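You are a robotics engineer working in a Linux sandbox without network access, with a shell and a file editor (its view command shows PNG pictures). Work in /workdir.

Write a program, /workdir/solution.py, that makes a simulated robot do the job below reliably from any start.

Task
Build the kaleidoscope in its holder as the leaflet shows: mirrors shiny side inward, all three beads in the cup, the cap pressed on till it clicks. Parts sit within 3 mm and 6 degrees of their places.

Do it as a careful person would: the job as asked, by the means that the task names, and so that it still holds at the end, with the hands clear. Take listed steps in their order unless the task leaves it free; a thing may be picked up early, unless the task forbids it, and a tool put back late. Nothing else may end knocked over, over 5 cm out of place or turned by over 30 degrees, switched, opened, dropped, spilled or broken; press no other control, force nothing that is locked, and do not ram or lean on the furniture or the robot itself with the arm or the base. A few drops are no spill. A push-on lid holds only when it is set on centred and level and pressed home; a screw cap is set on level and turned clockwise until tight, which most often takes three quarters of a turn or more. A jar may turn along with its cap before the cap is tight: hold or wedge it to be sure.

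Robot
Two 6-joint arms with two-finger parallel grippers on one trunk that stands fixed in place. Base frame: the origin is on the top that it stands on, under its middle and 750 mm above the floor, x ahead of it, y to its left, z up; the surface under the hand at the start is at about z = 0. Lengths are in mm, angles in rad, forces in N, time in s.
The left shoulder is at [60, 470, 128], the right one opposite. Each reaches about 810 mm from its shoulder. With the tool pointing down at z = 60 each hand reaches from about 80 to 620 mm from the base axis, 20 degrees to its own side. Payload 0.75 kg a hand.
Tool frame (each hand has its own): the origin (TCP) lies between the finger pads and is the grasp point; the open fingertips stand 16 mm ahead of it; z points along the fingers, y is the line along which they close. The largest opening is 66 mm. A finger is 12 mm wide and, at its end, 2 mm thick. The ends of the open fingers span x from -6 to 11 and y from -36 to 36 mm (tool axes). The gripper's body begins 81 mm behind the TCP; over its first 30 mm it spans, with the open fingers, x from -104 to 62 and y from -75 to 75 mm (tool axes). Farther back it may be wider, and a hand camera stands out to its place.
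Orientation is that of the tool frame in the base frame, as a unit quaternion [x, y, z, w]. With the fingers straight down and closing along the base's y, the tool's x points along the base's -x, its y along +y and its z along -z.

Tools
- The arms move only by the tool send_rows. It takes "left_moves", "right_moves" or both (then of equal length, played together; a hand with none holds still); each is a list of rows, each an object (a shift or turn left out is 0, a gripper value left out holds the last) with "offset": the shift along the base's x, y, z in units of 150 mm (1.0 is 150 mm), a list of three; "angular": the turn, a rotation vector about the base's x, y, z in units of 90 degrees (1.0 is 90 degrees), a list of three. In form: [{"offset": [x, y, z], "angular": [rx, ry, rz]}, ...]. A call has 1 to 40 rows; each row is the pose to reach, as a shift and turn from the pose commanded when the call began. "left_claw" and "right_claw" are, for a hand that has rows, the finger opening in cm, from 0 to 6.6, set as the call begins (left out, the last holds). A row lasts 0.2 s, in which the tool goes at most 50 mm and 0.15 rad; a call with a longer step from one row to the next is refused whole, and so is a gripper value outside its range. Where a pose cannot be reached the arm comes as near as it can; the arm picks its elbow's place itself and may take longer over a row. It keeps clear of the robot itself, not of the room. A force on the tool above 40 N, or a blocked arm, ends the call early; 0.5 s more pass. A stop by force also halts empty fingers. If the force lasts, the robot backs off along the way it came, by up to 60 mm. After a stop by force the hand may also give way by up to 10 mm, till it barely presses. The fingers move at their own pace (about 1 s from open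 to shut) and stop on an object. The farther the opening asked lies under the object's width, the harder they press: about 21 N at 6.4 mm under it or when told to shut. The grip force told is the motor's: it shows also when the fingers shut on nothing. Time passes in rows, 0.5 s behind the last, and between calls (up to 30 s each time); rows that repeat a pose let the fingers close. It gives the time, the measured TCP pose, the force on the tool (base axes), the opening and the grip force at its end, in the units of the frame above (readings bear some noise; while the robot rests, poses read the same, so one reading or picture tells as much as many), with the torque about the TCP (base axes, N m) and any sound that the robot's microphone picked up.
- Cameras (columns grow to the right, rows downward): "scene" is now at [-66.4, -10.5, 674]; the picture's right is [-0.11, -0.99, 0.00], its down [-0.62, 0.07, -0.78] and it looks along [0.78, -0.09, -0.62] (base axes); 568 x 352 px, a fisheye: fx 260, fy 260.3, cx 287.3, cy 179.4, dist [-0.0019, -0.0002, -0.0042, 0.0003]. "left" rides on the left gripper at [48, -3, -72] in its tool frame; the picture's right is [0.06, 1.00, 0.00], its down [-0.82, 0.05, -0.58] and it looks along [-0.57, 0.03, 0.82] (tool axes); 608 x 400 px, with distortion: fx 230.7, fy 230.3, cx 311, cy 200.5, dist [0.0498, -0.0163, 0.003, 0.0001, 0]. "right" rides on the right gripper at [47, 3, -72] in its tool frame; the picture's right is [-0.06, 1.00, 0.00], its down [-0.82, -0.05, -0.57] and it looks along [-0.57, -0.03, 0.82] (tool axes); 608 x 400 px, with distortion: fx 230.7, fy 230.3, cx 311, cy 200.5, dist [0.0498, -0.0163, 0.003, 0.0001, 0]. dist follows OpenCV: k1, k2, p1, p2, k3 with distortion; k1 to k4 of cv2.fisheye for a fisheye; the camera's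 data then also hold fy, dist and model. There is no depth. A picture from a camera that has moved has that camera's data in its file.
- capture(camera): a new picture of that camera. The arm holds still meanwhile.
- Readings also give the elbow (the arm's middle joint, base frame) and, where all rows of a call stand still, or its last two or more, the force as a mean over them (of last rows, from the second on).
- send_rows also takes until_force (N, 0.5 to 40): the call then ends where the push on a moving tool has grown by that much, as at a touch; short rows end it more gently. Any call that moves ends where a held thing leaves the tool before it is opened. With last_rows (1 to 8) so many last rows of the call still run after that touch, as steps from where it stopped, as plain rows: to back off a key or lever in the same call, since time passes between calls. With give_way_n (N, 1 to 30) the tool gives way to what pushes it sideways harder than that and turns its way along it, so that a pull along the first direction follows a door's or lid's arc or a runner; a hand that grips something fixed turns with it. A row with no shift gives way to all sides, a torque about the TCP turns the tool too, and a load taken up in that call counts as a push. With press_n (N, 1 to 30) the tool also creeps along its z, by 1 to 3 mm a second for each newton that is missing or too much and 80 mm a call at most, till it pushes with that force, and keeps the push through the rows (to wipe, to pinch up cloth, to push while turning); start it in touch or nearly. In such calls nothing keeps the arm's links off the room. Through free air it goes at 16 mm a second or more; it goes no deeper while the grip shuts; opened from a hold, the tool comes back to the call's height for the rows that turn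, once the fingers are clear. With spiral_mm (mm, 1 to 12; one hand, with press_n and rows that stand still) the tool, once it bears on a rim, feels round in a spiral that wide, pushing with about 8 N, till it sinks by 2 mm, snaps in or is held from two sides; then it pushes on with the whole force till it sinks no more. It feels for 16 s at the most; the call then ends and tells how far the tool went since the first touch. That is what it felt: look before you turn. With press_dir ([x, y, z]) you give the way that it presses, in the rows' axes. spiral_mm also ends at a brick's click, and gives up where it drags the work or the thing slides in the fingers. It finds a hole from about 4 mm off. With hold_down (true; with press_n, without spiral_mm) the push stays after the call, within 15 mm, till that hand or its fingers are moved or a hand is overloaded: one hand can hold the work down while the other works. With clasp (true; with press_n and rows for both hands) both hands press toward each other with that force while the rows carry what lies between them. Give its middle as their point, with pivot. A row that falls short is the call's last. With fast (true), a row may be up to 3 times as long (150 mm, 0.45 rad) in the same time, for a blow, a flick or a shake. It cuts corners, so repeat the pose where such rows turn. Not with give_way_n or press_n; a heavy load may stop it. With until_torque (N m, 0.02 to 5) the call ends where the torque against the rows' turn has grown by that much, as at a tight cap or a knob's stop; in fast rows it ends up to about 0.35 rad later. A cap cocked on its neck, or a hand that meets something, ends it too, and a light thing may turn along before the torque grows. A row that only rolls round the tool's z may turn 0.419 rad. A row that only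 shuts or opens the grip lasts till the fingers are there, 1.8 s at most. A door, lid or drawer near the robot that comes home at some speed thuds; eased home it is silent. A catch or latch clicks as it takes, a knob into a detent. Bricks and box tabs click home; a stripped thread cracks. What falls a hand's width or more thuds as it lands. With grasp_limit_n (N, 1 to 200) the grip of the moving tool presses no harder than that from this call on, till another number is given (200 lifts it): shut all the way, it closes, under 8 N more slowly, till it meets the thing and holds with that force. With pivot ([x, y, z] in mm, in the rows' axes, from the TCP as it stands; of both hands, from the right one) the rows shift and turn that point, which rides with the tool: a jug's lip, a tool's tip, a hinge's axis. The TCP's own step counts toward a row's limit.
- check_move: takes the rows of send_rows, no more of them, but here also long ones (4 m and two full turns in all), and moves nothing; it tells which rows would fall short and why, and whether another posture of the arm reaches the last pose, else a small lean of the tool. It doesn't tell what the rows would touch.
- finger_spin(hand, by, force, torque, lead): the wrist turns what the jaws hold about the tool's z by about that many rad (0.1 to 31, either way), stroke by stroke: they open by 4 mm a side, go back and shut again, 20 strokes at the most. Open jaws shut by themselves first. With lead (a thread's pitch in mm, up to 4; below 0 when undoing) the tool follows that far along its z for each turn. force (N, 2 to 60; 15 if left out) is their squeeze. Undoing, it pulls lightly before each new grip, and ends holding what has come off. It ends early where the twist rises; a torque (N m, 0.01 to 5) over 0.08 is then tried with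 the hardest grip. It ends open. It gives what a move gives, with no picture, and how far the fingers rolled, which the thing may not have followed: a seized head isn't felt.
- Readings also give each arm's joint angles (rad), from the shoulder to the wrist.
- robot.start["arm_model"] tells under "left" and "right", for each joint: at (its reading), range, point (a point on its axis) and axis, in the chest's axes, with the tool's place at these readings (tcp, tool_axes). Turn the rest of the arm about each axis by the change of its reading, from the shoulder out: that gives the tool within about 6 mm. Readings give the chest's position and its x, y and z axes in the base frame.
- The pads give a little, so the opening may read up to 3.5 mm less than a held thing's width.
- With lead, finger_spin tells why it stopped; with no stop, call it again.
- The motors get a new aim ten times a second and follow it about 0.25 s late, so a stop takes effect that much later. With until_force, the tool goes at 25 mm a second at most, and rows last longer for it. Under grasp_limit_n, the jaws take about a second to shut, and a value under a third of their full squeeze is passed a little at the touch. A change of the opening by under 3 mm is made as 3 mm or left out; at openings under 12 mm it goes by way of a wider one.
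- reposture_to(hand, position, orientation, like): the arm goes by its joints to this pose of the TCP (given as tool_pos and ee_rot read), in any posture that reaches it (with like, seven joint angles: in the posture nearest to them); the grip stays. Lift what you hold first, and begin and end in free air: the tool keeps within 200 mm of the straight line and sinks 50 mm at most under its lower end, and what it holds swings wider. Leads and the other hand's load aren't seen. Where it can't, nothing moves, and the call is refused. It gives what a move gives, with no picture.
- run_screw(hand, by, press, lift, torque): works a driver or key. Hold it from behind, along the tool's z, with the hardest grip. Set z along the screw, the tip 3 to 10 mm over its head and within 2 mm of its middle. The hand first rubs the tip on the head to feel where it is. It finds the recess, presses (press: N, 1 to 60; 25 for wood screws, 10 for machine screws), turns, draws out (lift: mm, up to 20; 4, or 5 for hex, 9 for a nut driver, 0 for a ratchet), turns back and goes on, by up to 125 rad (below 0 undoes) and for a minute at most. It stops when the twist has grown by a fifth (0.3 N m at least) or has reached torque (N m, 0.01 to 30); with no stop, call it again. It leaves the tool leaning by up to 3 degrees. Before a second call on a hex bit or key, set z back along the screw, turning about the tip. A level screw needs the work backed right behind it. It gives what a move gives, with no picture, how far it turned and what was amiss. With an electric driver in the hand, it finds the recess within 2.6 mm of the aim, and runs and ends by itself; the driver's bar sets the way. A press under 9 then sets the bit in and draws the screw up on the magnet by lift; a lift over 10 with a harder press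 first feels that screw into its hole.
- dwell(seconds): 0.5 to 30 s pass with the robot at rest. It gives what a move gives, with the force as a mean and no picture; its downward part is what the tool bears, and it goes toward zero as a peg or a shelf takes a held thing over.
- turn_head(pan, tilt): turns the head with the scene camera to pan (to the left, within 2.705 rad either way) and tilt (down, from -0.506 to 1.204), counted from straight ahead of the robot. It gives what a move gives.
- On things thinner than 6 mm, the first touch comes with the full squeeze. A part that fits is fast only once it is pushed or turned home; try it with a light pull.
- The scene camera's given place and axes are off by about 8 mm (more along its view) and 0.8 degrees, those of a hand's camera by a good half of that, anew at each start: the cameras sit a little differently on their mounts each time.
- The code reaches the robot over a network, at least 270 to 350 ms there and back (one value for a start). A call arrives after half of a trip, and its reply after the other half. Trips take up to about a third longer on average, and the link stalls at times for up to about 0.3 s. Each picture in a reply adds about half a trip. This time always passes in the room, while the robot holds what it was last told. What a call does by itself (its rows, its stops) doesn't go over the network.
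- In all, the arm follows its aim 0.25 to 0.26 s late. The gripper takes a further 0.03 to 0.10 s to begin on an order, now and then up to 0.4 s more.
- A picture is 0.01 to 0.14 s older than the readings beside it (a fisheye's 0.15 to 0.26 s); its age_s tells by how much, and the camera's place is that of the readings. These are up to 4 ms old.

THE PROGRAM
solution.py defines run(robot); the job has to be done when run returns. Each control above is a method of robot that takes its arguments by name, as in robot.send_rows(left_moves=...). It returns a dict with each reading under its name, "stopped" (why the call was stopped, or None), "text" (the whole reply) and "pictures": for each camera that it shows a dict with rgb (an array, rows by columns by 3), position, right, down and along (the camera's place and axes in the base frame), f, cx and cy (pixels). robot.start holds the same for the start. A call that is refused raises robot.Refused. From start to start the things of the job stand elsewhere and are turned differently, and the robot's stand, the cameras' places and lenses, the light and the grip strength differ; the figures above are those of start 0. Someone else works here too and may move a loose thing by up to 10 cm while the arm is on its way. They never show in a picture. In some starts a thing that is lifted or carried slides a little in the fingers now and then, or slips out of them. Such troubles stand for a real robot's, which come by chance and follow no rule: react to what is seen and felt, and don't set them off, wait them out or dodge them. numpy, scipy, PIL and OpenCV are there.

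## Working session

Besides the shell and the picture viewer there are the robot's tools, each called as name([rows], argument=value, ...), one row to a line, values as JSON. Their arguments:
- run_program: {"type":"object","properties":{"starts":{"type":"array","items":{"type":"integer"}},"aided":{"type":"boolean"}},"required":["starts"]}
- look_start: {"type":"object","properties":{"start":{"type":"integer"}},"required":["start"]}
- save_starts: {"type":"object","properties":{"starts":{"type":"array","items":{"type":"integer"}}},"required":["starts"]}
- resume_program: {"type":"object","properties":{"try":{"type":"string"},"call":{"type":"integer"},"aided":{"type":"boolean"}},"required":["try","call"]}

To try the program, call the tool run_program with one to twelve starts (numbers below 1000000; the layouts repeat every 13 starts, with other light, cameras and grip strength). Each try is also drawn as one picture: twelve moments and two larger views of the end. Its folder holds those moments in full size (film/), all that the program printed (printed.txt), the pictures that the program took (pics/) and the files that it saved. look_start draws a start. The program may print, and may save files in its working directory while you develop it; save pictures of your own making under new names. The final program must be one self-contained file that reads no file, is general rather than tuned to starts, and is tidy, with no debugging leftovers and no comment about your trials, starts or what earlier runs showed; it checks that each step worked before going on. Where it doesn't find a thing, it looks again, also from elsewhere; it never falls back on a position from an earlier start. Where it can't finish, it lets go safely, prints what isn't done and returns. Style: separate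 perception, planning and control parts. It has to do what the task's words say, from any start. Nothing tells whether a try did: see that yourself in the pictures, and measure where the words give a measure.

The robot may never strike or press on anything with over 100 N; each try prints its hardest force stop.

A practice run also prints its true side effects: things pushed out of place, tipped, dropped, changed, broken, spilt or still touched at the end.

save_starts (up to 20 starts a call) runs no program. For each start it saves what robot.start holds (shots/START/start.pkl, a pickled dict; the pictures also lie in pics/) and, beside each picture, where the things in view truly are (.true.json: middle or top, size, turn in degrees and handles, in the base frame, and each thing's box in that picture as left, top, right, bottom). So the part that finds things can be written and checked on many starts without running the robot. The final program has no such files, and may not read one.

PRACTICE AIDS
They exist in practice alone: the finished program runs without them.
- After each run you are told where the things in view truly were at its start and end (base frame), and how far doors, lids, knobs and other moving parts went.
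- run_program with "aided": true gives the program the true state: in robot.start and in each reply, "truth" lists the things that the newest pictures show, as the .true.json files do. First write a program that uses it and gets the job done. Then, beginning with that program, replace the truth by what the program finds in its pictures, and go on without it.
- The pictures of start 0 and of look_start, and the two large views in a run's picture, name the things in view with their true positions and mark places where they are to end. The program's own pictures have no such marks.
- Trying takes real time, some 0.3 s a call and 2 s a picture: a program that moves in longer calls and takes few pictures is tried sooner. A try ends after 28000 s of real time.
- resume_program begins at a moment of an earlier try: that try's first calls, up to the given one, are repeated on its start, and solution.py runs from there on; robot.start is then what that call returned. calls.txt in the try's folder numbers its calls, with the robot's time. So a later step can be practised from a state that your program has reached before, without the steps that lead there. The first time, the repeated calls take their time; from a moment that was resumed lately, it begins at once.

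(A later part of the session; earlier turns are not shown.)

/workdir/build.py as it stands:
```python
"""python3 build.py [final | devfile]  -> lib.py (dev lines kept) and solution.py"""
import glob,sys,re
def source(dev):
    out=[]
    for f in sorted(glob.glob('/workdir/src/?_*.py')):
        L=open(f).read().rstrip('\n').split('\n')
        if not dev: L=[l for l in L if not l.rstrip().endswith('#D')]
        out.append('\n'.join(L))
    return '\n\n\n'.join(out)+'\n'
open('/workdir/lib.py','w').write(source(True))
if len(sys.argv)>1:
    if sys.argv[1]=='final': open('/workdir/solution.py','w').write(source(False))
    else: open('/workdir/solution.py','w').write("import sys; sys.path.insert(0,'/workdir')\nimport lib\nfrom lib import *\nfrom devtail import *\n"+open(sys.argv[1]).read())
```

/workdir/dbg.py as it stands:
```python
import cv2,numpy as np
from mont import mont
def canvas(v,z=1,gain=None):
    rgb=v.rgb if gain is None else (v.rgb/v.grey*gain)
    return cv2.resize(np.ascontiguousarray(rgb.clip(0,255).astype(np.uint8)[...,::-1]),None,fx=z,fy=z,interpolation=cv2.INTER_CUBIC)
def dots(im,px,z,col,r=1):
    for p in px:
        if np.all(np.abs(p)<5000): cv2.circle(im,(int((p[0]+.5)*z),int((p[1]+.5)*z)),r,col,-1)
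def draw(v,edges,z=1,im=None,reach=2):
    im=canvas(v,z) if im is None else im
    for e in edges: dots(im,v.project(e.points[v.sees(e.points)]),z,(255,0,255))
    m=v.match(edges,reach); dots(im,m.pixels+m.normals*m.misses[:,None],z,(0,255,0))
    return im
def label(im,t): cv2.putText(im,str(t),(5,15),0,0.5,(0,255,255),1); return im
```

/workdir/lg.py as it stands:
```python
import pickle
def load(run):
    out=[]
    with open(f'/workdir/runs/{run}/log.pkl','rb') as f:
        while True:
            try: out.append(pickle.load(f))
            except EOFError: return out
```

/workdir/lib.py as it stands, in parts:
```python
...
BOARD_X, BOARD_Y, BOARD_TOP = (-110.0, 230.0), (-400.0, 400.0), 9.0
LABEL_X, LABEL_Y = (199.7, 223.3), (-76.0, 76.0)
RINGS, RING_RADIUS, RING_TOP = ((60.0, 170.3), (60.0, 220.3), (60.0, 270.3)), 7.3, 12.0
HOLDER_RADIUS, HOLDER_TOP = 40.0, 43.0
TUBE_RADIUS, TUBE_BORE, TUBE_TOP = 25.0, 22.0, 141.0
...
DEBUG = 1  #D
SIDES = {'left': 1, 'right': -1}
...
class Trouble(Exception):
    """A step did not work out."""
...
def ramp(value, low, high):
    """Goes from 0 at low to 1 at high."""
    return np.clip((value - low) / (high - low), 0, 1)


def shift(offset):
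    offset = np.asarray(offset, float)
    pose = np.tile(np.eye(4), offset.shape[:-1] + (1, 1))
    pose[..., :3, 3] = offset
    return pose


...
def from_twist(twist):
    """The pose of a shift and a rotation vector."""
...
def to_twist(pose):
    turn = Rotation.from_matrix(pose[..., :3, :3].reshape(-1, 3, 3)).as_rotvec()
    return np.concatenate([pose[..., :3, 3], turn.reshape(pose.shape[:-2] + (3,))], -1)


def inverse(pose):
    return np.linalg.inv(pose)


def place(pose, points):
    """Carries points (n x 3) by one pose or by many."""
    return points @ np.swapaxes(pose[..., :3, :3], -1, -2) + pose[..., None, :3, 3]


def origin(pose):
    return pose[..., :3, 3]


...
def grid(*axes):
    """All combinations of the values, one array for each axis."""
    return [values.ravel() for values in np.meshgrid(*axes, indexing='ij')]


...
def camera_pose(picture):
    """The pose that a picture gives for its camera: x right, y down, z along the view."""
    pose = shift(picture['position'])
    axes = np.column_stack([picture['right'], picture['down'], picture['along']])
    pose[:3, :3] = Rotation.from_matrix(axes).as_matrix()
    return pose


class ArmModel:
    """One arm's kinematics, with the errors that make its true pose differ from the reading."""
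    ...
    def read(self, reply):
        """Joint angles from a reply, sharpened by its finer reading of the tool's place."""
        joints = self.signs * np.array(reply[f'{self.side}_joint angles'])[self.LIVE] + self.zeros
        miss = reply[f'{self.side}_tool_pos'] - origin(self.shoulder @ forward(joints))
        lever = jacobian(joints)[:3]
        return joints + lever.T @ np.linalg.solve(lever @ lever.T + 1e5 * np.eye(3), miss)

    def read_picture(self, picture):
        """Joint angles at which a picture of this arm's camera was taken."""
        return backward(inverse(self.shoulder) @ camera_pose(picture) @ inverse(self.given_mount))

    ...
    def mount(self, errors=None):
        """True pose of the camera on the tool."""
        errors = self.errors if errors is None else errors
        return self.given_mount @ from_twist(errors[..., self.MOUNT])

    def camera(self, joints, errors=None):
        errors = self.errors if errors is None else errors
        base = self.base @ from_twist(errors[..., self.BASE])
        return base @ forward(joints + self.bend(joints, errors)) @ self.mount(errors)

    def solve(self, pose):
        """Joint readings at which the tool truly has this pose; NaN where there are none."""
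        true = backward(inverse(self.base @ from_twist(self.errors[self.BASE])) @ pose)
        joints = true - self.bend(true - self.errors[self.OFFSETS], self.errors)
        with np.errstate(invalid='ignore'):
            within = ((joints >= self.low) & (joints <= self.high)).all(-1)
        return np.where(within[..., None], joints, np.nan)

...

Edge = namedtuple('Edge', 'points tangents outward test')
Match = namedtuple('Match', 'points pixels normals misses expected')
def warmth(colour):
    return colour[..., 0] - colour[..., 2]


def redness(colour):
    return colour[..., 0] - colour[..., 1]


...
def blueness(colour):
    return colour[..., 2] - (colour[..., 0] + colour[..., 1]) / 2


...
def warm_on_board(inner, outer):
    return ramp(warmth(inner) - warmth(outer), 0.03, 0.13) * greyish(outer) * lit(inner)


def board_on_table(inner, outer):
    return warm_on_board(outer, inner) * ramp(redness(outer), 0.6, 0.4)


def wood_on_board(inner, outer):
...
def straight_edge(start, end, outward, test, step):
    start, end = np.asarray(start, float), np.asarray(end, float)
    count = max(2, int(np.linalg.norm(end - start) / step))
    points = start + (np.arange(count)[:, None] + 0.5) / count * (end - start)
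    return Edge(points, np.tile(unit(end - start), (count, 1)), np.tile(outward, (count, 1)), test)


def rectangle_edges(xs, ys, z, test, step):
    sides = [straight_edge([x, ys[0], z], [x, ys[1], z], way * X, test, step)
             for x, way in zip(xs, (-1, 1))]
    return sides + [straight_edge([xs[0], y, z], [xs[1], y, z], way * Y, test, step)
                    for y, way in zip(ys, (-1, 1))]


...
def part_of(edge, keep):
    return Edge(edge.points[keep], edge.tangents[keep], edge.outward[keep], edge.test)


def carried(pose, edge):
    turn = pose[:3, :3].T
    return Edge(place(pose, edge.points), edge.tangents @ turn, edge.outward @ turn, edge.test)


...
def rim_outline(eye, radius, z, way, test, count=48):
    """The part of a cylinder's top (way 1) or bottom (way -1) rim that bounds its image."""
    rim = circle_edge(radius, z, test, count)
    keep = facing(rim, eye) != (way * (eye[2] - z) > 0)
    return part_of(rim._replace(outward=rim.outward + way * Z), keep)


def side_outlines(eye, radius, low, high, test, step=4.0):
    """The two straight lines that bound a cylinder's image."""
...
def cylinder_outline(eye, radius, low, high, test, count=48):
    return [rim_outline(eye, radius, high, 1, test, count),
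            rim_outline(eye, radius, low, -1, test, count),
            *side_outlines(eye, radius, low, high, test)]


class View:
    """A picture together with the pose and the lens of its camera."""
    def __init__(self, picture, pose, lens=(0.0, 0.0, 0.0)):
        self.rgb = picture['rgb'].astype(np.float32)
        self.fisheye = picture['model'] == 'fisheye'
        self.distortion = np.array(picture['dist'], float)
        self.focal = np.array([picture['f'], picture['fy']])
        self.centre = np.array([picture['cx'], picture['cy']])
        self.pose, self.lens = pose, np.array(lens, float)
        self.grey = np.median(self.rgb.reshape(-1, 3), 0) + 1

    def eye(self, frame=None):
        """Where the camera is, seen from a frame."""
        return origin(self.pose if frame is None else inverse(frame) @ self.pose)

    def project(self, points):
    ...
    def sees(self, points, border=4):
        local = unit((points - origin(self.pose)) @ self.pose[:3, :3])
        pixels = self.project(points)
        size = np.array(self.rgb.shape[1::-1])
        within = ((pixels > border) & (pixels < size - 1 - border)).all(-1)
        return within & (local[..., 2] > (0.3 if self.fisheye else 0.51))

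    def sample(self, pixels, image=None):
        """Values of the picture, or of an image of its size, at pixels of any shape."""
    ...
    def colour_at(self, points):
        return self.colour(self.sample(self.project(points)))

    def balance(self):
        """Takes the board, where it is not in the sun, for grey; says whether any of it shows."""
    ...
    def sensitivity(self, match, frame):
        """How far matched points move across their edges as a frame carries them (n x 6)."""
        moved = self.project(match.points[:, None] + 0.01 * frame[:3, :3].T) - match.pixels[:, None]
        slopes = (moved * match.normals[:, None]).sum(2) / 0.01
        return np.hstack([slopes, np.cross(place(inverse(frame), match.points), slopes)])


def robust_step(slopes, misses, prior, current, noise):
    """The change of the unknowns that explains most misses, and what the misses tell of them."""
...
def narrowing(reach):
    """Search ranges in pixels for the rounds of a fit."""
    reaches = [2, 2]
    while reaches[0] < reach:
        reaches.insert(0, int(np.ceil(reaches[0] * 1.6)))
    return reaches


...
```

View /workdir/v/b.png

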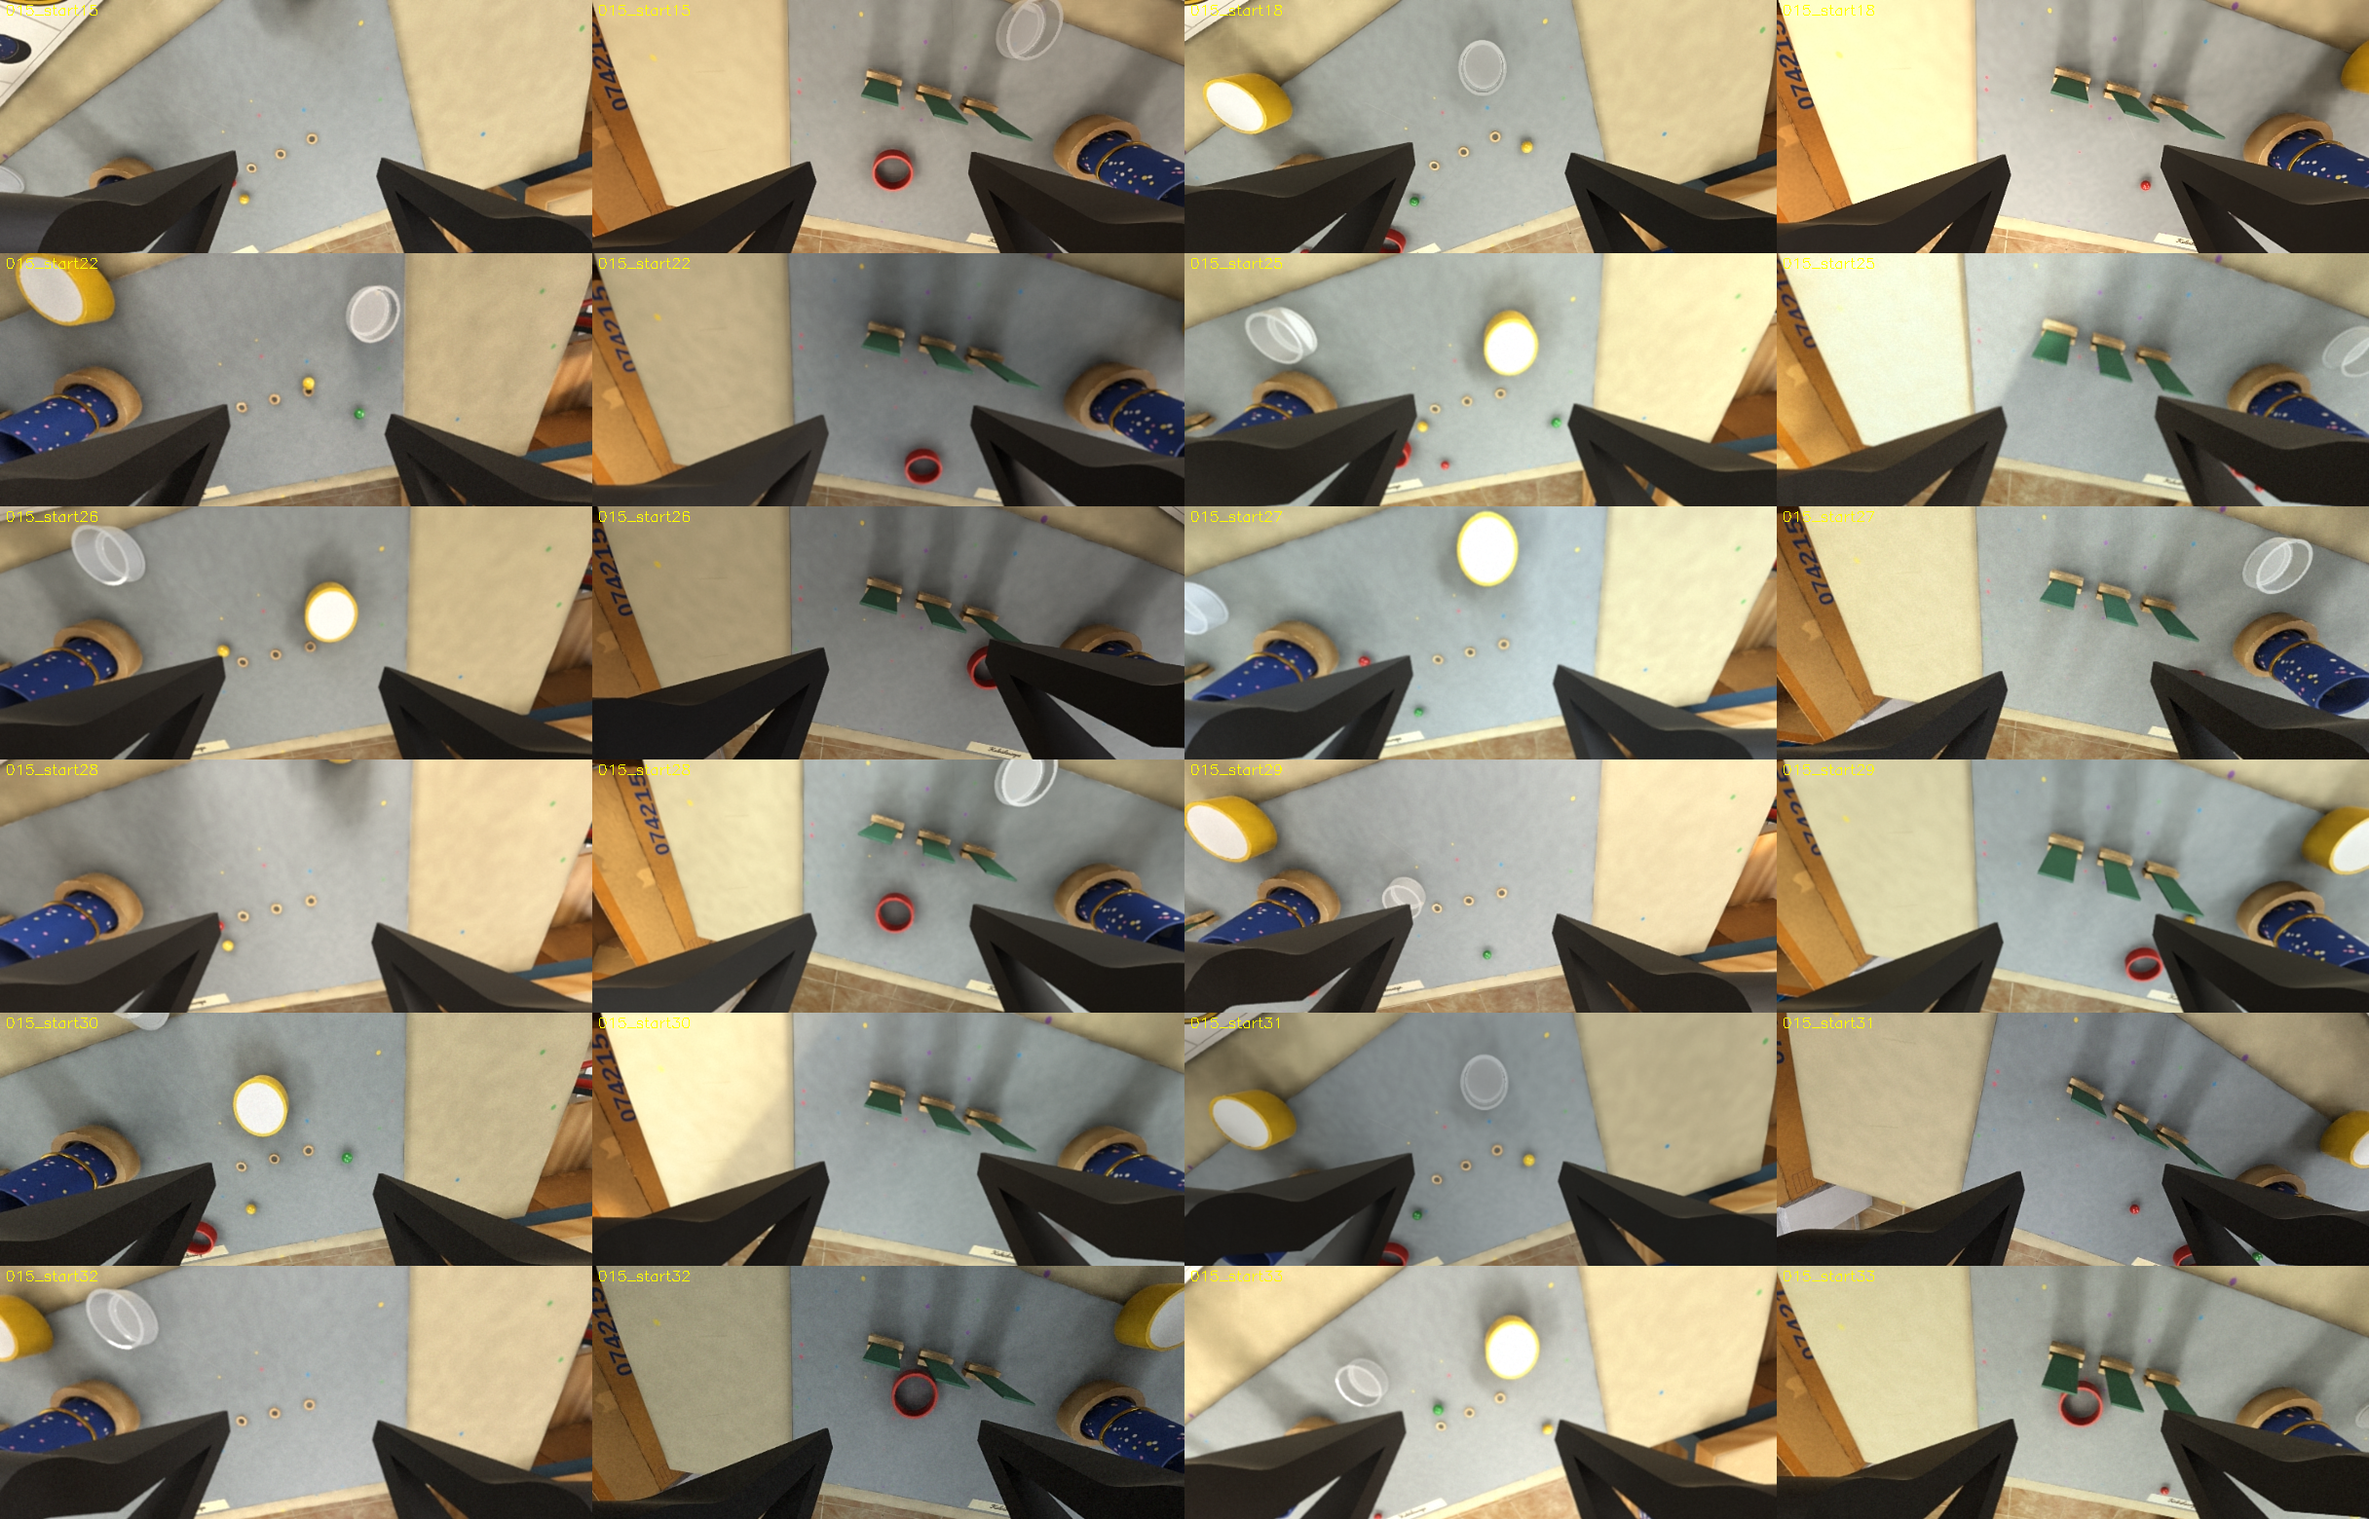

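```bash
cd /workdir; python3 - <<'E'
import re
s=open('src/c_views.py').read()
s=s.replace('''def board_on_table(inner, outer):
    return warm_on_board(outer, inner) * ramp(redness(outer), 0.6, 0.4)
''','''def board_on_table(inner, outer):
    brighter = ramp(outer[..., 0] - inner[..., 0], -0.25, -0.05)
    return warm_on_board(outer, inner) * ramp(redness(outer), 0.6, 0.4) * brighter
''')
s=s.replace('''        self.grey = np.median(self.rgb.reshape(-1, 3), 0) + 1
''','''        self.grey = np.median(self.rgb[::4, ::4].reshape(-1, 3), 0) + 1
        self.hidden = np.zeros(self.rgb.shape[:2], np.uint8)
''')
s=s.replace('''        return within & (local[..., 2] > (0.3 if self.fisheye else 0.51))
''','''        within &= local[..., 2] > (0.3 if self.fisheye else 0.51)
        return within & (self.sample(pixels, self.hidden) == 0)

    def hide(self, pixels):
        cv2.fillPoly(self.hidden, [np.clip(pixels, -9999, 9999).astype(np.int32)], 255)
''')
open('src/c_views.py','w').write(s)
E
cat > src/d_calibration.py <<'E'
# ======================================================================================
# Perception: where the cameras and the arms truly are
# ======================================================================================

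FINGER_LINES = (([8.82, 2.14, 16], [16.16, 17.83, -20], [1, 0.5, 0]),
                ([-1.57, -0.03, 16], [-14.48, 3.59, -20], [-1, -1, 0]))


def board_edges(eye):
    """Edges of everything that is fixed on the board."""
    edges = rectangle_edges(BOARD_X, BOARD_Y, BOARD_TOP, board_on_table, 10)
    edges += rectangle_edges(LABEL_X, LABEL_Y, BOARD_TOP, warm_on_board, 8)
    for x, y in RINGS:
        ring = cylinder_outline(eye - [x, y, 0], RING_RADIUS, BOARD_TOP, RING_TOP, wood_on_board, 10)
        edges += [carried(shift([x, y, 0]), edge) for edge in ring[:2]]
    return edges + cylinder_outline(eye, HOLDER_RADIUS, BOARD_TOP, HOLDER_TOP, wood_on_board, 36)


def tube_edges(eye):
    rim = rim_outline(eye, TUBE_RADIUS, TUBE_TOP, 1, tube_edge)
    return [rim, *side_outlines(eye, TUBE_RADIUS, HOLDER_TOP + 5, TUBE_TOP, tube_edge, 5)]


def untouched_board_edges(eye):
    return board_edges(eye) + tube_edges(eye)


def finger_edges(opening):
    edges = []
    for (tip, root, outward), way in itertools.product(FINGER_LINES, (1, -1)):
        ends = (np.array([tip, root]) + opening / 2 * Y) * [1, way, 1]
        edge = straight_edge(*ends, np.multiply(outward, [1, way, 1]), finger_edge, 2.5)
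        edges.append(part_of(edge, slice(1, None)))
    return edges


def hide_fingers(view, mount, opening):
    """Marks what the hand's own fingers cover."""
    tool = view.pose @ inverse(mount)
    for way in (1, -1):
        corners = (np.array([line[:2] for line in FINGER_LINES]) + opening / 2 * Y) * [1, way, 1]
        (outer_tip, outer_root), (inner_tip, inner_root) = view.project(place(tool, corners))
        view.hide(np.array([outer_root + [way * 900, 0], outer_root, outer_tip, inner_tip,
                            inner_tip + 9 * (inner_root - inner_tip), [way * 999, 999]]))


def locate_camera(view, model, covariance, reach):
    """Moves a view's pose and lens until the model's edges fit, from several starts if in doubt.

    Returns what the edges alone say, as an information matrix and the offset from the
    fitted pose and lens that they would favour, and how many of them fit.
    """
    pose, lens, prior = view.pose, view.lens, np.linalg.inv(covariance)

    def descend(change):
        for pixels in narrowing(min(reach, 16)):
            view.pose, view.lens = pose @ from_twist(change[:6]), lens + change[6:]
            match = view.match(model(view.eye()), pixels)
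            spread = ((match.pixels - view.centre) * match.normals).sum(1)
            slopes = np.column_stack([-view.sensitivity(match, view.pose), spread, match.normals])
            step, information = robust_step(slopes, match.misses, prior, change, max(0.5, pixels / 7))
            change = change + step
        return int((np.abs(match.misses - slopes @ step) < 0.8).sum()), change, information

    others = 0 if reach < 12 else int(min(reach / 4, 7))
    starts = np.random.default_rng(0).multivariate_normal(np.zeros(9), covariance, others)
    count, change, information = max(map(descend, [np.zeros(9), *starts, *-starts]),
                                     key=lambda fit: fit[0] - fit[1] @ prior @ fit[1] / 2)
    view.pose, view.lens = pose @ from_twist(change[:6]), lens + change[6:]
    information = information / 2 + 1e-3 * prior
    return information, np.linalg.solve(information, prior @ change / 2), count


class Calibration:
    """Fits one arm's errors to all that its camera has seen of the board and of its fingers."""

    Sighting = namedtuple('Sighting', 'joints pose lens favoured information')
    UNMODELLED = np.diag(np.array([0.3, 0.3, 0.3, 0.001, 0.001, 0.001, 1e-5, 1e-3, 1e-3]) ** 2)

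    def __init__(self, model):
        self.model = model
        self.forget()

    def forget(self):
        self.sightings, self.covariance = [], np.diag(self.model.SPREAD ** 2)
        self.model.errors = np.zeros(len(self.covariance))

    def linearised(self, joints, pose, lens):
        """Offset of the modelled camera from a pose and lens, and its slope over the errors.

        Without joints the pose is that of the camera on the tool.
        """
        model, steps = self.model, 1e-3 * self.model.SPREAD
        errors = model.errors + np.vstack([0 * steps, np.diag(steps)])
        cameras = model.mount(errors) if joints is None else model.camera(joints, errors)
        offsets = np.hstack([to_twist(inverse(pose) @ cameras), errors[:, model.LENS] - lens])
        return offsets[0], (offsets[1:] - offsets[0]).T / steps

    def sight(self, view, joints, model):
        """Fits a view to a model's edges and learns from it; returns how many of them fit."""
        pose, lens = view.pose, view.lens
        slopes = self.linearised(joints, pose, lens)[1]
        covariance = slopes @ self.covariance @ slopes.T + 2 * self.UNMODELLED
        doubt = np.sqrt(np.diag(covariance))
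        reach = 2.5 * view.focal[0] * (doubt[:2].max() / (90 if joints is None else 300)
                                       + doubt[3:5].max())
        information, favoured, count = locate_camera(view, model, covariance, reach)
        if joints is not None and DEBUG > 1: print('  sight', self.model.side, 'reach %.1f' % reach, count, to_twist(inverse(pose) @ view.pose) * [1, 1, 1, 57, 57, 57])  #D
        if count < 20:
            view.pose, view.lens = pose, lens
            return count
        information = np.linalg.inv(np.linalg.inv(information) + self.UNMODELLED)
        self.sightings.append(self.Sighting(joints, view.pose, view.lens, favoured, information))
        self.refit()
        return count

    def view_of(self, shot):
        """A picture as a view from where its camera is believed to have been."""
        model = self.model
        joints = model.read_picture(shot.picture)
        view = View(shot.picture, model.camera(joints), model.errors[model.LENS])
        hide_fingers(view, model.mount(), shot.opening)
        view.balance()
        return view

    def look(self, shot, landmarks=board_edges):
        """Learns from a picture and returns it as a view."""
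        self.sight(self.view_of(shot), self.model.read_picture(shot.picture), landmarks)
        return self.view_of(shot)

    def look_at_fingers(self, shot):
        view = View(shot.picture, self.model.mount(), self.model.errors[self.model.LENS])
        view.grey = self.view_of(shot).grey
        self.sight(view, None, lambda eye: finger_edges(shot.opening))

    def survey(self, shots):
        """Calibrates afresh from pictures taken with empty fingers; returns them as views."""
        for first in range(len(shots)):
            self.forget()
            for shot in shots[first:] + shots[:first] + shots[first:first + 1]:
                self.look_at_fingers(shot)
                self.look(shot, untouched_board_edges)
            views = [self.view_of(shot) for shot in shots]
            matches = [view.match(untouched_board_edges(view.eye()), 2) for view in views]
            share = np.mean([(np.abs(match.misses) < 1).sum() / (match.expected + 1) for match in matches])
            if DEBUG: print('  survey', self.model.side, first, 'share %.2f' % share, 'errors %.1f' % np.abs(self.model.errors / self.model.SPREAD).max())  #D
            if share > 0.6:
                return views
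        raise Trouble(f'the {self.model.side} camera does not make out the board')

    def refit(self):
        """One robust Gauss-Newton step over all sightings."""
        model = self.model
        prior = np.diag(model.SPREAD ** -2.0)
        curvature, gradient = prior.copy(), prior @ model.errors
        for seen in self.sightings:
            offset, slopes = self.linearised(seen.joints, seen.pose, seen.lens)
            cost = offset @ seen.information @ offset
            weight = 1.0 if seen is self.sightings[-1] else 1 / (1 + cost / 25)
            pull = weight * slopes.T @ seen.information
            curvature += pull @ slopes
            gradient += pull @ (offset - seen.favoured)
        self.covariance = np.linalg.inv(curvature)
        model.errors = model.errors - self.covariance @ gradient
E
sed -i "s/^Edge = namedtuple/Shot = namedtuple('Shot', 'picture opening')\nEdge = namedtuple/" src/c_views.py
cat > src/e_things.py <<'E'
# ======================================================================================
# Perception: the board, the leaflet and the parts
# ======================================================================================


def sweep(view, edges, poses, gap):
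    """Rates many poses of a model by the colours at a gap to either side of its edges."""
    ratings = []
    for edge in edges:
        inner, outer = (view.colour_at(place(poses, edge.points + way * gap * edge.outward))
                        for way in (-1, 1))
        ratings.append(edge.test(inner, outer))
    return np.hstack(ratings).mean(1)


def cooler_inside(inner, outer):
    return ramp(warmth(outer) - warmth(inner), 0.02, 0.25)


def find_board(picture):
    """The board's pose in the robot's frame and the scene picture as a view in the board's."""
    view = View(picture, camera_pose(picture))
    outline = rectangle_edges(BOARD_X, BOARD_Y, BOARD_TOP, cooler_inside, 70)
    axis = straight_edge(60 * Z, 130 * Z, X, lambda inner, _: ramp(blueness(inner), 0.3, 0.6), 20)
    board = shift([450, 0, 0])
    for span, step in ((240, 10), (12, 2)):
        x, y = grid(*[np.arange(-span, span + 1, step)] * 2)
        poses = board @ shift(np.column_stack([x, y, 0 * x]))
        ratings = sweep(view, outline, poses, step + 3) + sweep(view, [axis], poses, 0) / 2
        board = poses[ratings.argmax()]
    if DEBUG > 1: print('board', ratings.max())  #D
    if ratings.max() < 0.7:
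        raise Trouble('the board is not in sight')
    view.pose = inverse(board) @ view.pose
    view.balance()
    doubt = np.array([8, 8, 10, 0.015, 0.015, 0.015, 0.003, 0.5, 0.5])
    locate_camera(view, untouched_board_edges, np.diag(doubt ** 2), 8)
    return board, view
E
python3 build.py; cat > t5.py <<'E'
import glob,time,lib
from lib import *
from lg import load
from dbg import *
np.set_printoptions(precision=1,suppress=True,linewidth=170)
RUNS=['012_start0']+[r[5:] for r in sorted(glob.glob('runs/013_*')+glob.glob('runs/015_*'))]
import pickle,os
def data(run):
    f=f'/tmp/sv_{run}.pkl'
    if not os.path.exists(f):
        L=load(run); caps=[l for l in L if l[0]=='capture'][:13]
        pickle.dump((L[0][3],caps),open(f,'wb'))
    return pickle.load(open(f,'rb'))
if __name__=='__main__':
  for run in RUNS:
    start,caps=data(run); O=caps[1][5]['O']; t=time.time()
    board,sv=find_board(caps[0][3]['pictures']['scene']); print(run,origin(board)-O,'%.1fs'%(time.time()-t))
    out={'board':board,'scene':sv}
    for side in SIDES:
        m=ArmModel(start,side); m.base=inverse(board)@m.shoulder; c=Calibration(m)
        shots=[Shot(l[3]['pictures'][side],l[5]['opening']) for l in caps if l[2]['camera']==side]
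        t=time.time()
        try: out[side]=c.survey(shots); out[side+'c']=c
        except Trouble as e: print(e)
    print('%.1fs'%(time.time()-t))
    lib.Sighting=Calibration.Sighting
    pickle.dump(out,open(f'/tmp/cal_{run}.pkl','wb'))
E
python3 t5.py | paste - - - - 
```

```text
012_start0 [ 4. 15.  0.] 0.1s	  survey left 0 share 0.82 errors 1.1	  survey right 0 share 0.83 errors 1.6	3.0s
013_start14 [-6. -9.  0.] 0.1s	  survey left 0 share 0.80 errors 1.8	  survey right 0 share 0.73 errors 1.7	3.0s
013_start16 [18. -1.  0.] 0.1s	  survey left 0 share 0.77 errors 1.9	  survey right 0 share 0.66 errors 1.6	2.2s
013_start17 [12. 17.  0.] 0.1s	  survey left 0 share 0.78 errors 1.5	  survey right 0 share 0.78 errors 2.2	3.1s
013_start19 [12.  3.  0.] 0.1s	  survey left 0 share 0.77 errors 2.0	  survey right 0 share 0.74 errors 1.6	3.2s
013_start20 [-6. 21.  0.] 0.1s	  survey left 0 share 0.76 errors 2.0	  survey right 0 share 0.76 errors 2.7	2.0s
013_start21 [ -4. -11.   0.] 0.1s	  survey left 0 share 0.82 errors 1.4	  survey right 0 share 0.54 errors 2.8	  survey right 1 share 0.54 errors 2.7
  survey right 2 share 0.52 errors 3.0	  survey right 3 share 0.76 errors 1.6	9.9s	013_start23 [ 0. 25.  0.] 0.1s
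  survey left 0 share 0.81 errors 2.3	  survey right 0 share 0.83 errors 2.8	2.3s	013_start24 [0. 9. 0.] 0.1s
  survey left 0 share 0.74 errors 1.8	  survey right 0 share 0.75 errors 1.9	2.5s	015_start15 [-10.  -3.   0.] 0.1s
  survey left 0 share 0.81 errors 1.8	  survey right 0 share 0.72 errors 1.5	2.5s	015_start18 [10. 13.  0.] 0.1s
  survey left 0 share 0.76 errors 1.9	  survey right 0 share 0.72 errors 2.2	2.6s	015_start22 [-6.  3.  0.] 0.2s
  survey left 0 share 0.78 errors 1.1	  survey right 0 share 0.58 errors 4.3	  survey right 1 share 0.72 errors 1.9	5.4s
015_start25 [-14.   3.   0.] 0.1s	  survey left 0 share 0.82 errors 1.7	  survey right 0 share 0.77 errors 1.5	2.9s
015_start26 [0. 5. 0.] 0.1s	  survey left 0 share 0.78 errors 1.6	  survey right 0 share 0.77 errors 1.2	3.0s
015_start27 [ 14. -11.   0.] 0.2s	  survey left 0 share 0.82 errors 1.8	  survey right 0 share 0.84 errors 1.7	3.1s
015_start28 [-4. 13.  0.] 0.1s	  survey left 0 share 0.81 errors 1.9	  survey right 0 share 0.73 errors 1.2	2.2s
015_start29 [12.  7.  0.] 0.1s	  survey left 0 share 0.80 errors 1.8	  survey right 0 share 0.73 errors 1.6	2.4s
015_start30 [ 6. 13.  0.] 0.1s	  survey left 0 share 0.80 errors 2.1	  survey right 0 share 0.76 errors 1.9	2.8s
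015_start31 [-2. -5.  0.] 0.1s	  survey left 0 share 0.79 errors 1.5	  survey right 0 share 0.80 errors 2.2	2.7s
015_start32 [-14.  -3.   0.] 0.1s	  survey left 0 share 0.76 errors 2.6	  survey right 0 share 0.75 errors 1.6	3.0s
015_start33 [2. 3. 0.] 0.1s	  survey left 0 share 0.57 errors 2.9	  survey left 1 share 0.65 errors 2.5	  survey right 0 share 0.73 errors 1.6
2.5s			
```

```bash
cd /workdir; ls; wc -l src/*; cat build.py; cat src/a_head.py src/b_geometry.py
```

```text
__pycache__
build.py
caps.py
dbg.py
dev1.py
dev2.py
dev3.py
devtail.py
lg.py
lib.py
mont.py
old
pics
rp.py
runs
shots
show.py
solution.py
src
start0
t1.py
t2.py
t3.py
t4.py
t5.py
tab.py
tr.py
v
   38 src/a_head.py
  223 src/b_geometry.py
  247 src/c_views.py
  164 src/d_calibration.py
   38 src/e_things.py
  154 src/f_space.py
  222 src/g_plans.py
  168 src/h_control.py
 1254 total
"""python3 build.py [final | devfile]  -> lib.py (dev lines kept) and solution.py"""
import glob,sys,re
def source(dev):
    out=[]
    for f in sorted(glob.glob('/workdir/src/?_*.py')):
        L=open(f).read().rstrip('\n').split('\n')
        if not dev: L=[l for l in L if not l.rstrip().endswith('#D')]
        out.append('\n'.join(L))
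    return '\n\n\n'.join(out)+'\n'
open('/workdir/lib.py','w').write(source(True))
if len(sys.argv)>1:
    if sys.argv[1]=='final': open('/workdir/solution.py','w').write(source(False))
    else: open('/workdir/solution.py','w').write("import sys; sys.path.insert(0,'/workdir')\nimport lib\nfrom lib import *\nfrom devtail import *\n"+open(sys.argv[1]).read())
"""Builds the kaleidoscope: three mirrors, the collar, the cup, three beads and the cap.

All planning is done in the board's frame: the origin lies on the table under the tube's
axis, x points away from the robot, z up. Lengths are in mm, poses are 4 x 4 matrices.
Both arms are calibrated against the board from their own pictures while they work.
"""
import itertools
from collections import namedtuple

import cv2
import numpy as np
from scipy.spatial.transform import Rotation

# ======================================================================================
# The kit
# ======================================================================================

BOARD_X, BOARD_Y, BOARD_TOP = (-110.0, 230.0), (-400.0, 400.0), 9.0
LABEL_X, LABEL_Y = (199.7, 223.3), (-76.0, 76.0)
RINGS, RING_RADIUS, RING_TOP = ((60.0, 170.3), (60.0, 220.3), (60.0, 270.3)), 7.3, 12.0
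HOLDER_RADIUS, HOLDER_TOP = 40.0, 43.0
TUBE_RADIUS, TUBE_BORE, TUBE_TOP = 25.0, 22.0, 141.0
STANDS = ((-11.0, -170.0), (-11.0, -230.0), (-11.0, -290.0))
MIRROR_SIZE = np.array([2.0, 30.0, 116.0])
SLOT_FACINGS, SLOT_APOTHEM, SEATED_TOP = (-60.0, 60.0, 180.0), 11.7, 131.0
LEAFLET_WIDTH, LEAFLET_HEIGHT, LEAFLET_LEAN = 420.0, 265.0, 25.0
BEADS = ('red bead', 'yellow bead', 'green bead')
BEAD_RADIUS = 8.0
RADIUS = {'collar': 29.5, 'cup': 25.0, 'cap': 29.0, **dict.fromkeys(BEADS, BEAD_RADIUS)}
HEIGHT = {'collar': 22.0, 'cup': 35.0, 'cap': 41.0, **dict.fromkeys(BEADS, 2 * BEAD_RADIUS)}

DEBUG = 1  #D
SIDES = {'left': 1, 'right': -1}
FULL_OPENING = 66.0


class Trouble(Exception):
    """A step did not work out."""
# ======================================================================================
# Geometry and kinematics
# ======================================================================================

X, Y, Z = np.eye(3)


def unit(vector):
    return vector / (np.linalg.norm(vector, axis=-1, keepdims=True) + 1e-12)


def ramp(value, low, high):
    """Goes from 0 at low to 1 at high."""
    return np.clip((value - low) / (high - low), 0, 1)


def shift(offset):
    offset = np.asarray(offset, float)
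    pose = np.tile(np.eye(4), offset.shape[:-1] + (1, 1))
    pose[..., :3, 3] = offset
    return pose


def about(axis, angle):
    """The turn about the coordinate axis of that number."""
    cos, sin = np.cos(angle), np.sin(angle)
    pose = np.tile(np.eye(4), np.shape(angle) + (1, 1))
    i, j = (axis + 1) % 3, (axis + 2) % 3
    pose[..., i, i], pose[..., i, j], pose[..., j, i], pose[..., j, j] = cos, -sin, sin, cos
    return pose


def yawed(degrees):
    return about(2, np.radians(degrees))


def from_twist(twist):
    """The pose of a shift and a rotation vector."""
    twist = np.asarray(twist, float)
    pose = shift(twist[..., :3])
    turn = Rotation.from_rotvec(twist[..., 3:].reshape(-1, 3)).as_matrix()
    pose[..., :3, :3] = turn.reshape(twist.shape[:-1] + (3, 3))
    return pose


def to_twist(pose):
    turn = Rotation.from_matrix(pose[..., :3, :3].reshape(-1, 3, 3)).as_rotvec()
    return np.concatenate([pose[..., :3, 3], turn.reshape(pose.shape[:-2] + (3,))], -1)


def inverse(pose):
    return np.linalg.inv(pose)


def place(pose, points):
    """Carries points (n x 3) by one pose or by many."""
    return points @ np.swapaxes(pose[..., :3, :3], -1, -2) + pose[..., None, :3, 3]


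def origin(pose):
    return pose[..., :3, 3]


def tilt_of(pose):
    """Degrees between a pose's z and the vertical."""
    return np.degrees(np.arccos(np.clip(pose[..., 2, 2], -1, 1)))


def pointing(heading, lean, roll=0.0):
    """Turn of a tool whose fingers lean from straight down toward a heading (degrees)."""
    return yawed(heading) @ about(1, np.pi - np.radians(lean)) @ yawed(roll)


def grid(*axes):
    """All combinations of the values, one array for each axis."""
    return [values.ravel() for values in np.meshgrid(*axes, indexing='ij')]


JOINT_AXES = (2, 1, 1, 0, 1, 0)
UPPER_ARM, FOREARM, HAND = np.array([59.55, 0.0, 300.0]), 300.0, 199.7
LINK_SHIFTS = shift([0 * X, 0 * X, UPPER_ARM, 0 * X, FOREARM * X, 0 * X])
WRIST_TO_TOOL = shift(HAND * X) @ about(1, np.pi / 2)
STRAIGHT_ELBOW = -np.arctan2(UPPER_ARM[2], UPPER_ARM[0])
LINK_WEIGHTS = np.array([0.0, 7.8, 4.9, 2.9, 2.0, 6.9])


def link_frames(joints):
    """The frames of the six links and of the tool, seen from the shoulder."""
    frames, frame = [], np.eye(4)
    for i, axis in enumerate(JOINT_AXES):
        frame = frame @ LINK_SHIFTS[i] @ about(axis, joints[..., i])
        frames.append(frame)
    return np.stack(frames + [frame @ WRIST_TO_TOOL], -3)


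def forward(joints):
    return link_frames(joints)[..., -1, :, :]


def joint_axes(frames):
    return np.stack([frames[..., i, :3, axis] for i, axis in enumerate(JOINT_AXES)], -2)


def jacobian(joints, point=None):
    """Shift of a point on the tool and turn of the tool for each joint (6 x 6)."""
    frames = link_frames(joints)
    spot = origin(frames[-1]) if point is None else place(frames[-1], point[None])[0]
    axes = joint_axes(frames)
    return np.vstack([np.cross(axes, spot - origin(frames[:6])).T, axes.T])


def gravity_torques(joints):
    """The arm's weight on each joint, in N m."""
    frames = link_frames(joints)
    points = origin(frames)
    middles = (points[..., :-1, :] + points[..., 1:, :]) / 2
    beyond = np.triu(np.ones((6, 6))) * LINK_WEIGHTS
    moments = beyond @ middles - beyond.sum(1)[:, None] * points[..., :6, :]
    return (np.cross(moments, -Z) * joint_axes(frames)).sum(-1) / 1000


def backward(pose):
    """Joint angles for a tool pose, elbow up and wrist bent down; NaN out of reach."""
    wrist = origin(pose) - HAND * pose[..., :3, 2]
    upper, span = np.linalg.norm(UPPER_ARM), np.linalg.norm(wrist, axis=-1)
    rise = np.arcsin(wrist[..., 2] / span)
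    with np.errstate(invalid='ignore'):
        at_shoulder = np.arccos((upper ** 2 + span ** 2 - FOREARM ** 2) / (2 * upper * span))
        at_wrist = np.arccos((FOREARM ** 2 + span ** 2 - upper ** 2) / (2 * FOREARM * span))
    waist = np.arctan2(wrist[..., 1], wrist[..., 0])
    shoulder = -STRAIGHT_ELBOW - rise - at_shoulder
    elbow = at_wrist - rise - shoulder
    rest = about(1, -shoulder - elbow) @ about(2, -waist) @ pose @ about(1, -np.pi / 2)
    return np.stack([waist, shoulder, elbow,
                     np.arctan2(rest[..., 1, 0], -rest[..., 2, 0]),
                     np.arccos(np.clip(rest[..., 0, 0], -1, 1)),
                     np.arctan2(rest[..., 0, 1], rest[..., 0, 2])], -1)


def camera_pose(picture):
    """The pose that a picture gives for its camera: x right, y down, z along the view."""
    pose = shift(picture['position'])
    axes = np.column_stack([picture['right'], picture['down'], picture['along']])
    pose[:3, :3] = Rotation.from_matrix(axes).as_matrix()
    return pose


class ArmModel:
    """One arm's kinematics, with the errors that make its true pose differ from the reading."""

    LIVE = [0, 1, 3, 4, 5, 6]
    BASE, OFFSETS, FLEX, MOUNT, LENS = (slice(0, 6), slice(6, 12), slice(12, 18),
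                                        slice(18, 24), slice(24, 27))
    SPREAD = np.array([12, 12, 3, 0.008, 0.008, 0.02,
                       0.012, 0.012, 0.012, 0.045, 0.045, 0.045,
                       1e-6, 0.004, 0.005, 0.01, 0.012, 1e-6,
                       4, 4, 4, 0.006, 0.006, 0.006,
                       0.004, 0.7, 0.7])

    def __init__(self, start, side):
        data = start['arm_model'][side]
        self.side = side
        self.shoulder = shift(np.array(start['chest position']) + data['point'][1])
        tool = shift(np.array(data['tcp']) - data['point'][1])
        tool[:3, :3] = Rotation.from_matrix(np.transpose(data['tool_axes'])).as_matrix()
        joints = backward(tool)
        given_axes = np.array(data['axis'])[self.LIVE]
        self.signs = np.sign((joint_axes(link_frames(joints)) * given_axes).sum(1))
        self.zeros = joints - self.signs * np.array(data['at'])[self.LIVE]
        ranges = self.signs[:, None] * np.array(data['range'])[self.LIVE] + self.zeros[:, None]
        self.low = np.maximum(ranges.min(1) + 0.03, [-2, -2, STRAIGHT_ELBOW + 0.2, -1.9, 0.3, -4])
        self.high = np.minimum(ranges.max(1) - 0.03, [2, 2, 2, 1.9, 3, 4])
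        tool = self.shoulder @ forward(self.read(start))
        self.given_mount = inverse(tool) @ camera_pose(start['pictures'][side])
        self.base = self.shoulder
        self.errors = np.zeros(len(self.SPREAD))

    def read(self, reply):
        """Joint angles from a reply, sharpened by its finer reading of the tool's place."""
        joints = self.signs * np.array(reply[f'{self.side}_joint angles'])[self.LIVE] + self.zeros
        miss = reply[f'{self.side}_tool_pos'] - origin(self.shoulder @ forward(joints))
        lever = jacobian(joints)[:3]
        return joints + lever.T @ np.linalg.solve(lever @ lever.T + 1e5 * np.eye(3), miss)

    def read_picture(self, picture):
        """Joint angles at which a picture of this arm's camera was taken."""
        return backward(inverse(self.shoulder) @ camera_pose(picture) @ inverse(self.given_mount))

    def as_read(self, joints):
        return [float(angle) for angle in np.insert((joints - self.zeros) * self.signs, 2, 0)]

    def bend(self, joints, errors):
        return errors[..., self.OFFSETS] + errors[..., self.FLEX] * gravity_torques(joints)

    def frames(self, joints):
        """True poses of the links and the tool."""
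        base = self.base @ from_twist(self.errors[self.BASE])
        return base @ link_frames(joints + self.bend(joints, self.errors))

    def tool(self, joints):
        return self.frames(joints)[..., -1, :, :]

    def mount(self, errors=None):
        """True pose of the camera on the tool."""
        errors = self.errors if errors is None else errors
        return self.given_mount @ from_twist(errors[..., self.MOUNT])

    def camera(self, joints, errors=None):
        errors = self.errors if errors is None else errors
        base = self.base @ from_twist(errors[..., self.BASE])
        return base @ forward(joints + self.bend(joints, errors)) @ self.mount(errors)

    def solve(self, pose):
        """Joint readings at which the tool truly has this pose; NaN where there are none."""
        true = backward(inverse(self.base @ from_twist(self.errors[self.BASE])) @ pose)
        joints = true - self.bend(true - self.errors[self.OFFSETS], self.errors)
        with np.errstate(invalid='ignore'):
            within = ((joints >= self.low) & (joints <= self.high)).all(-1)
        return np.where(within[..., None], joints, np.nan)

    def room(self, joints):
        """Radians left to the nearest joint limit."""
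        return np.minimum(joints - self.low, self.high - joints).min(-1)
```

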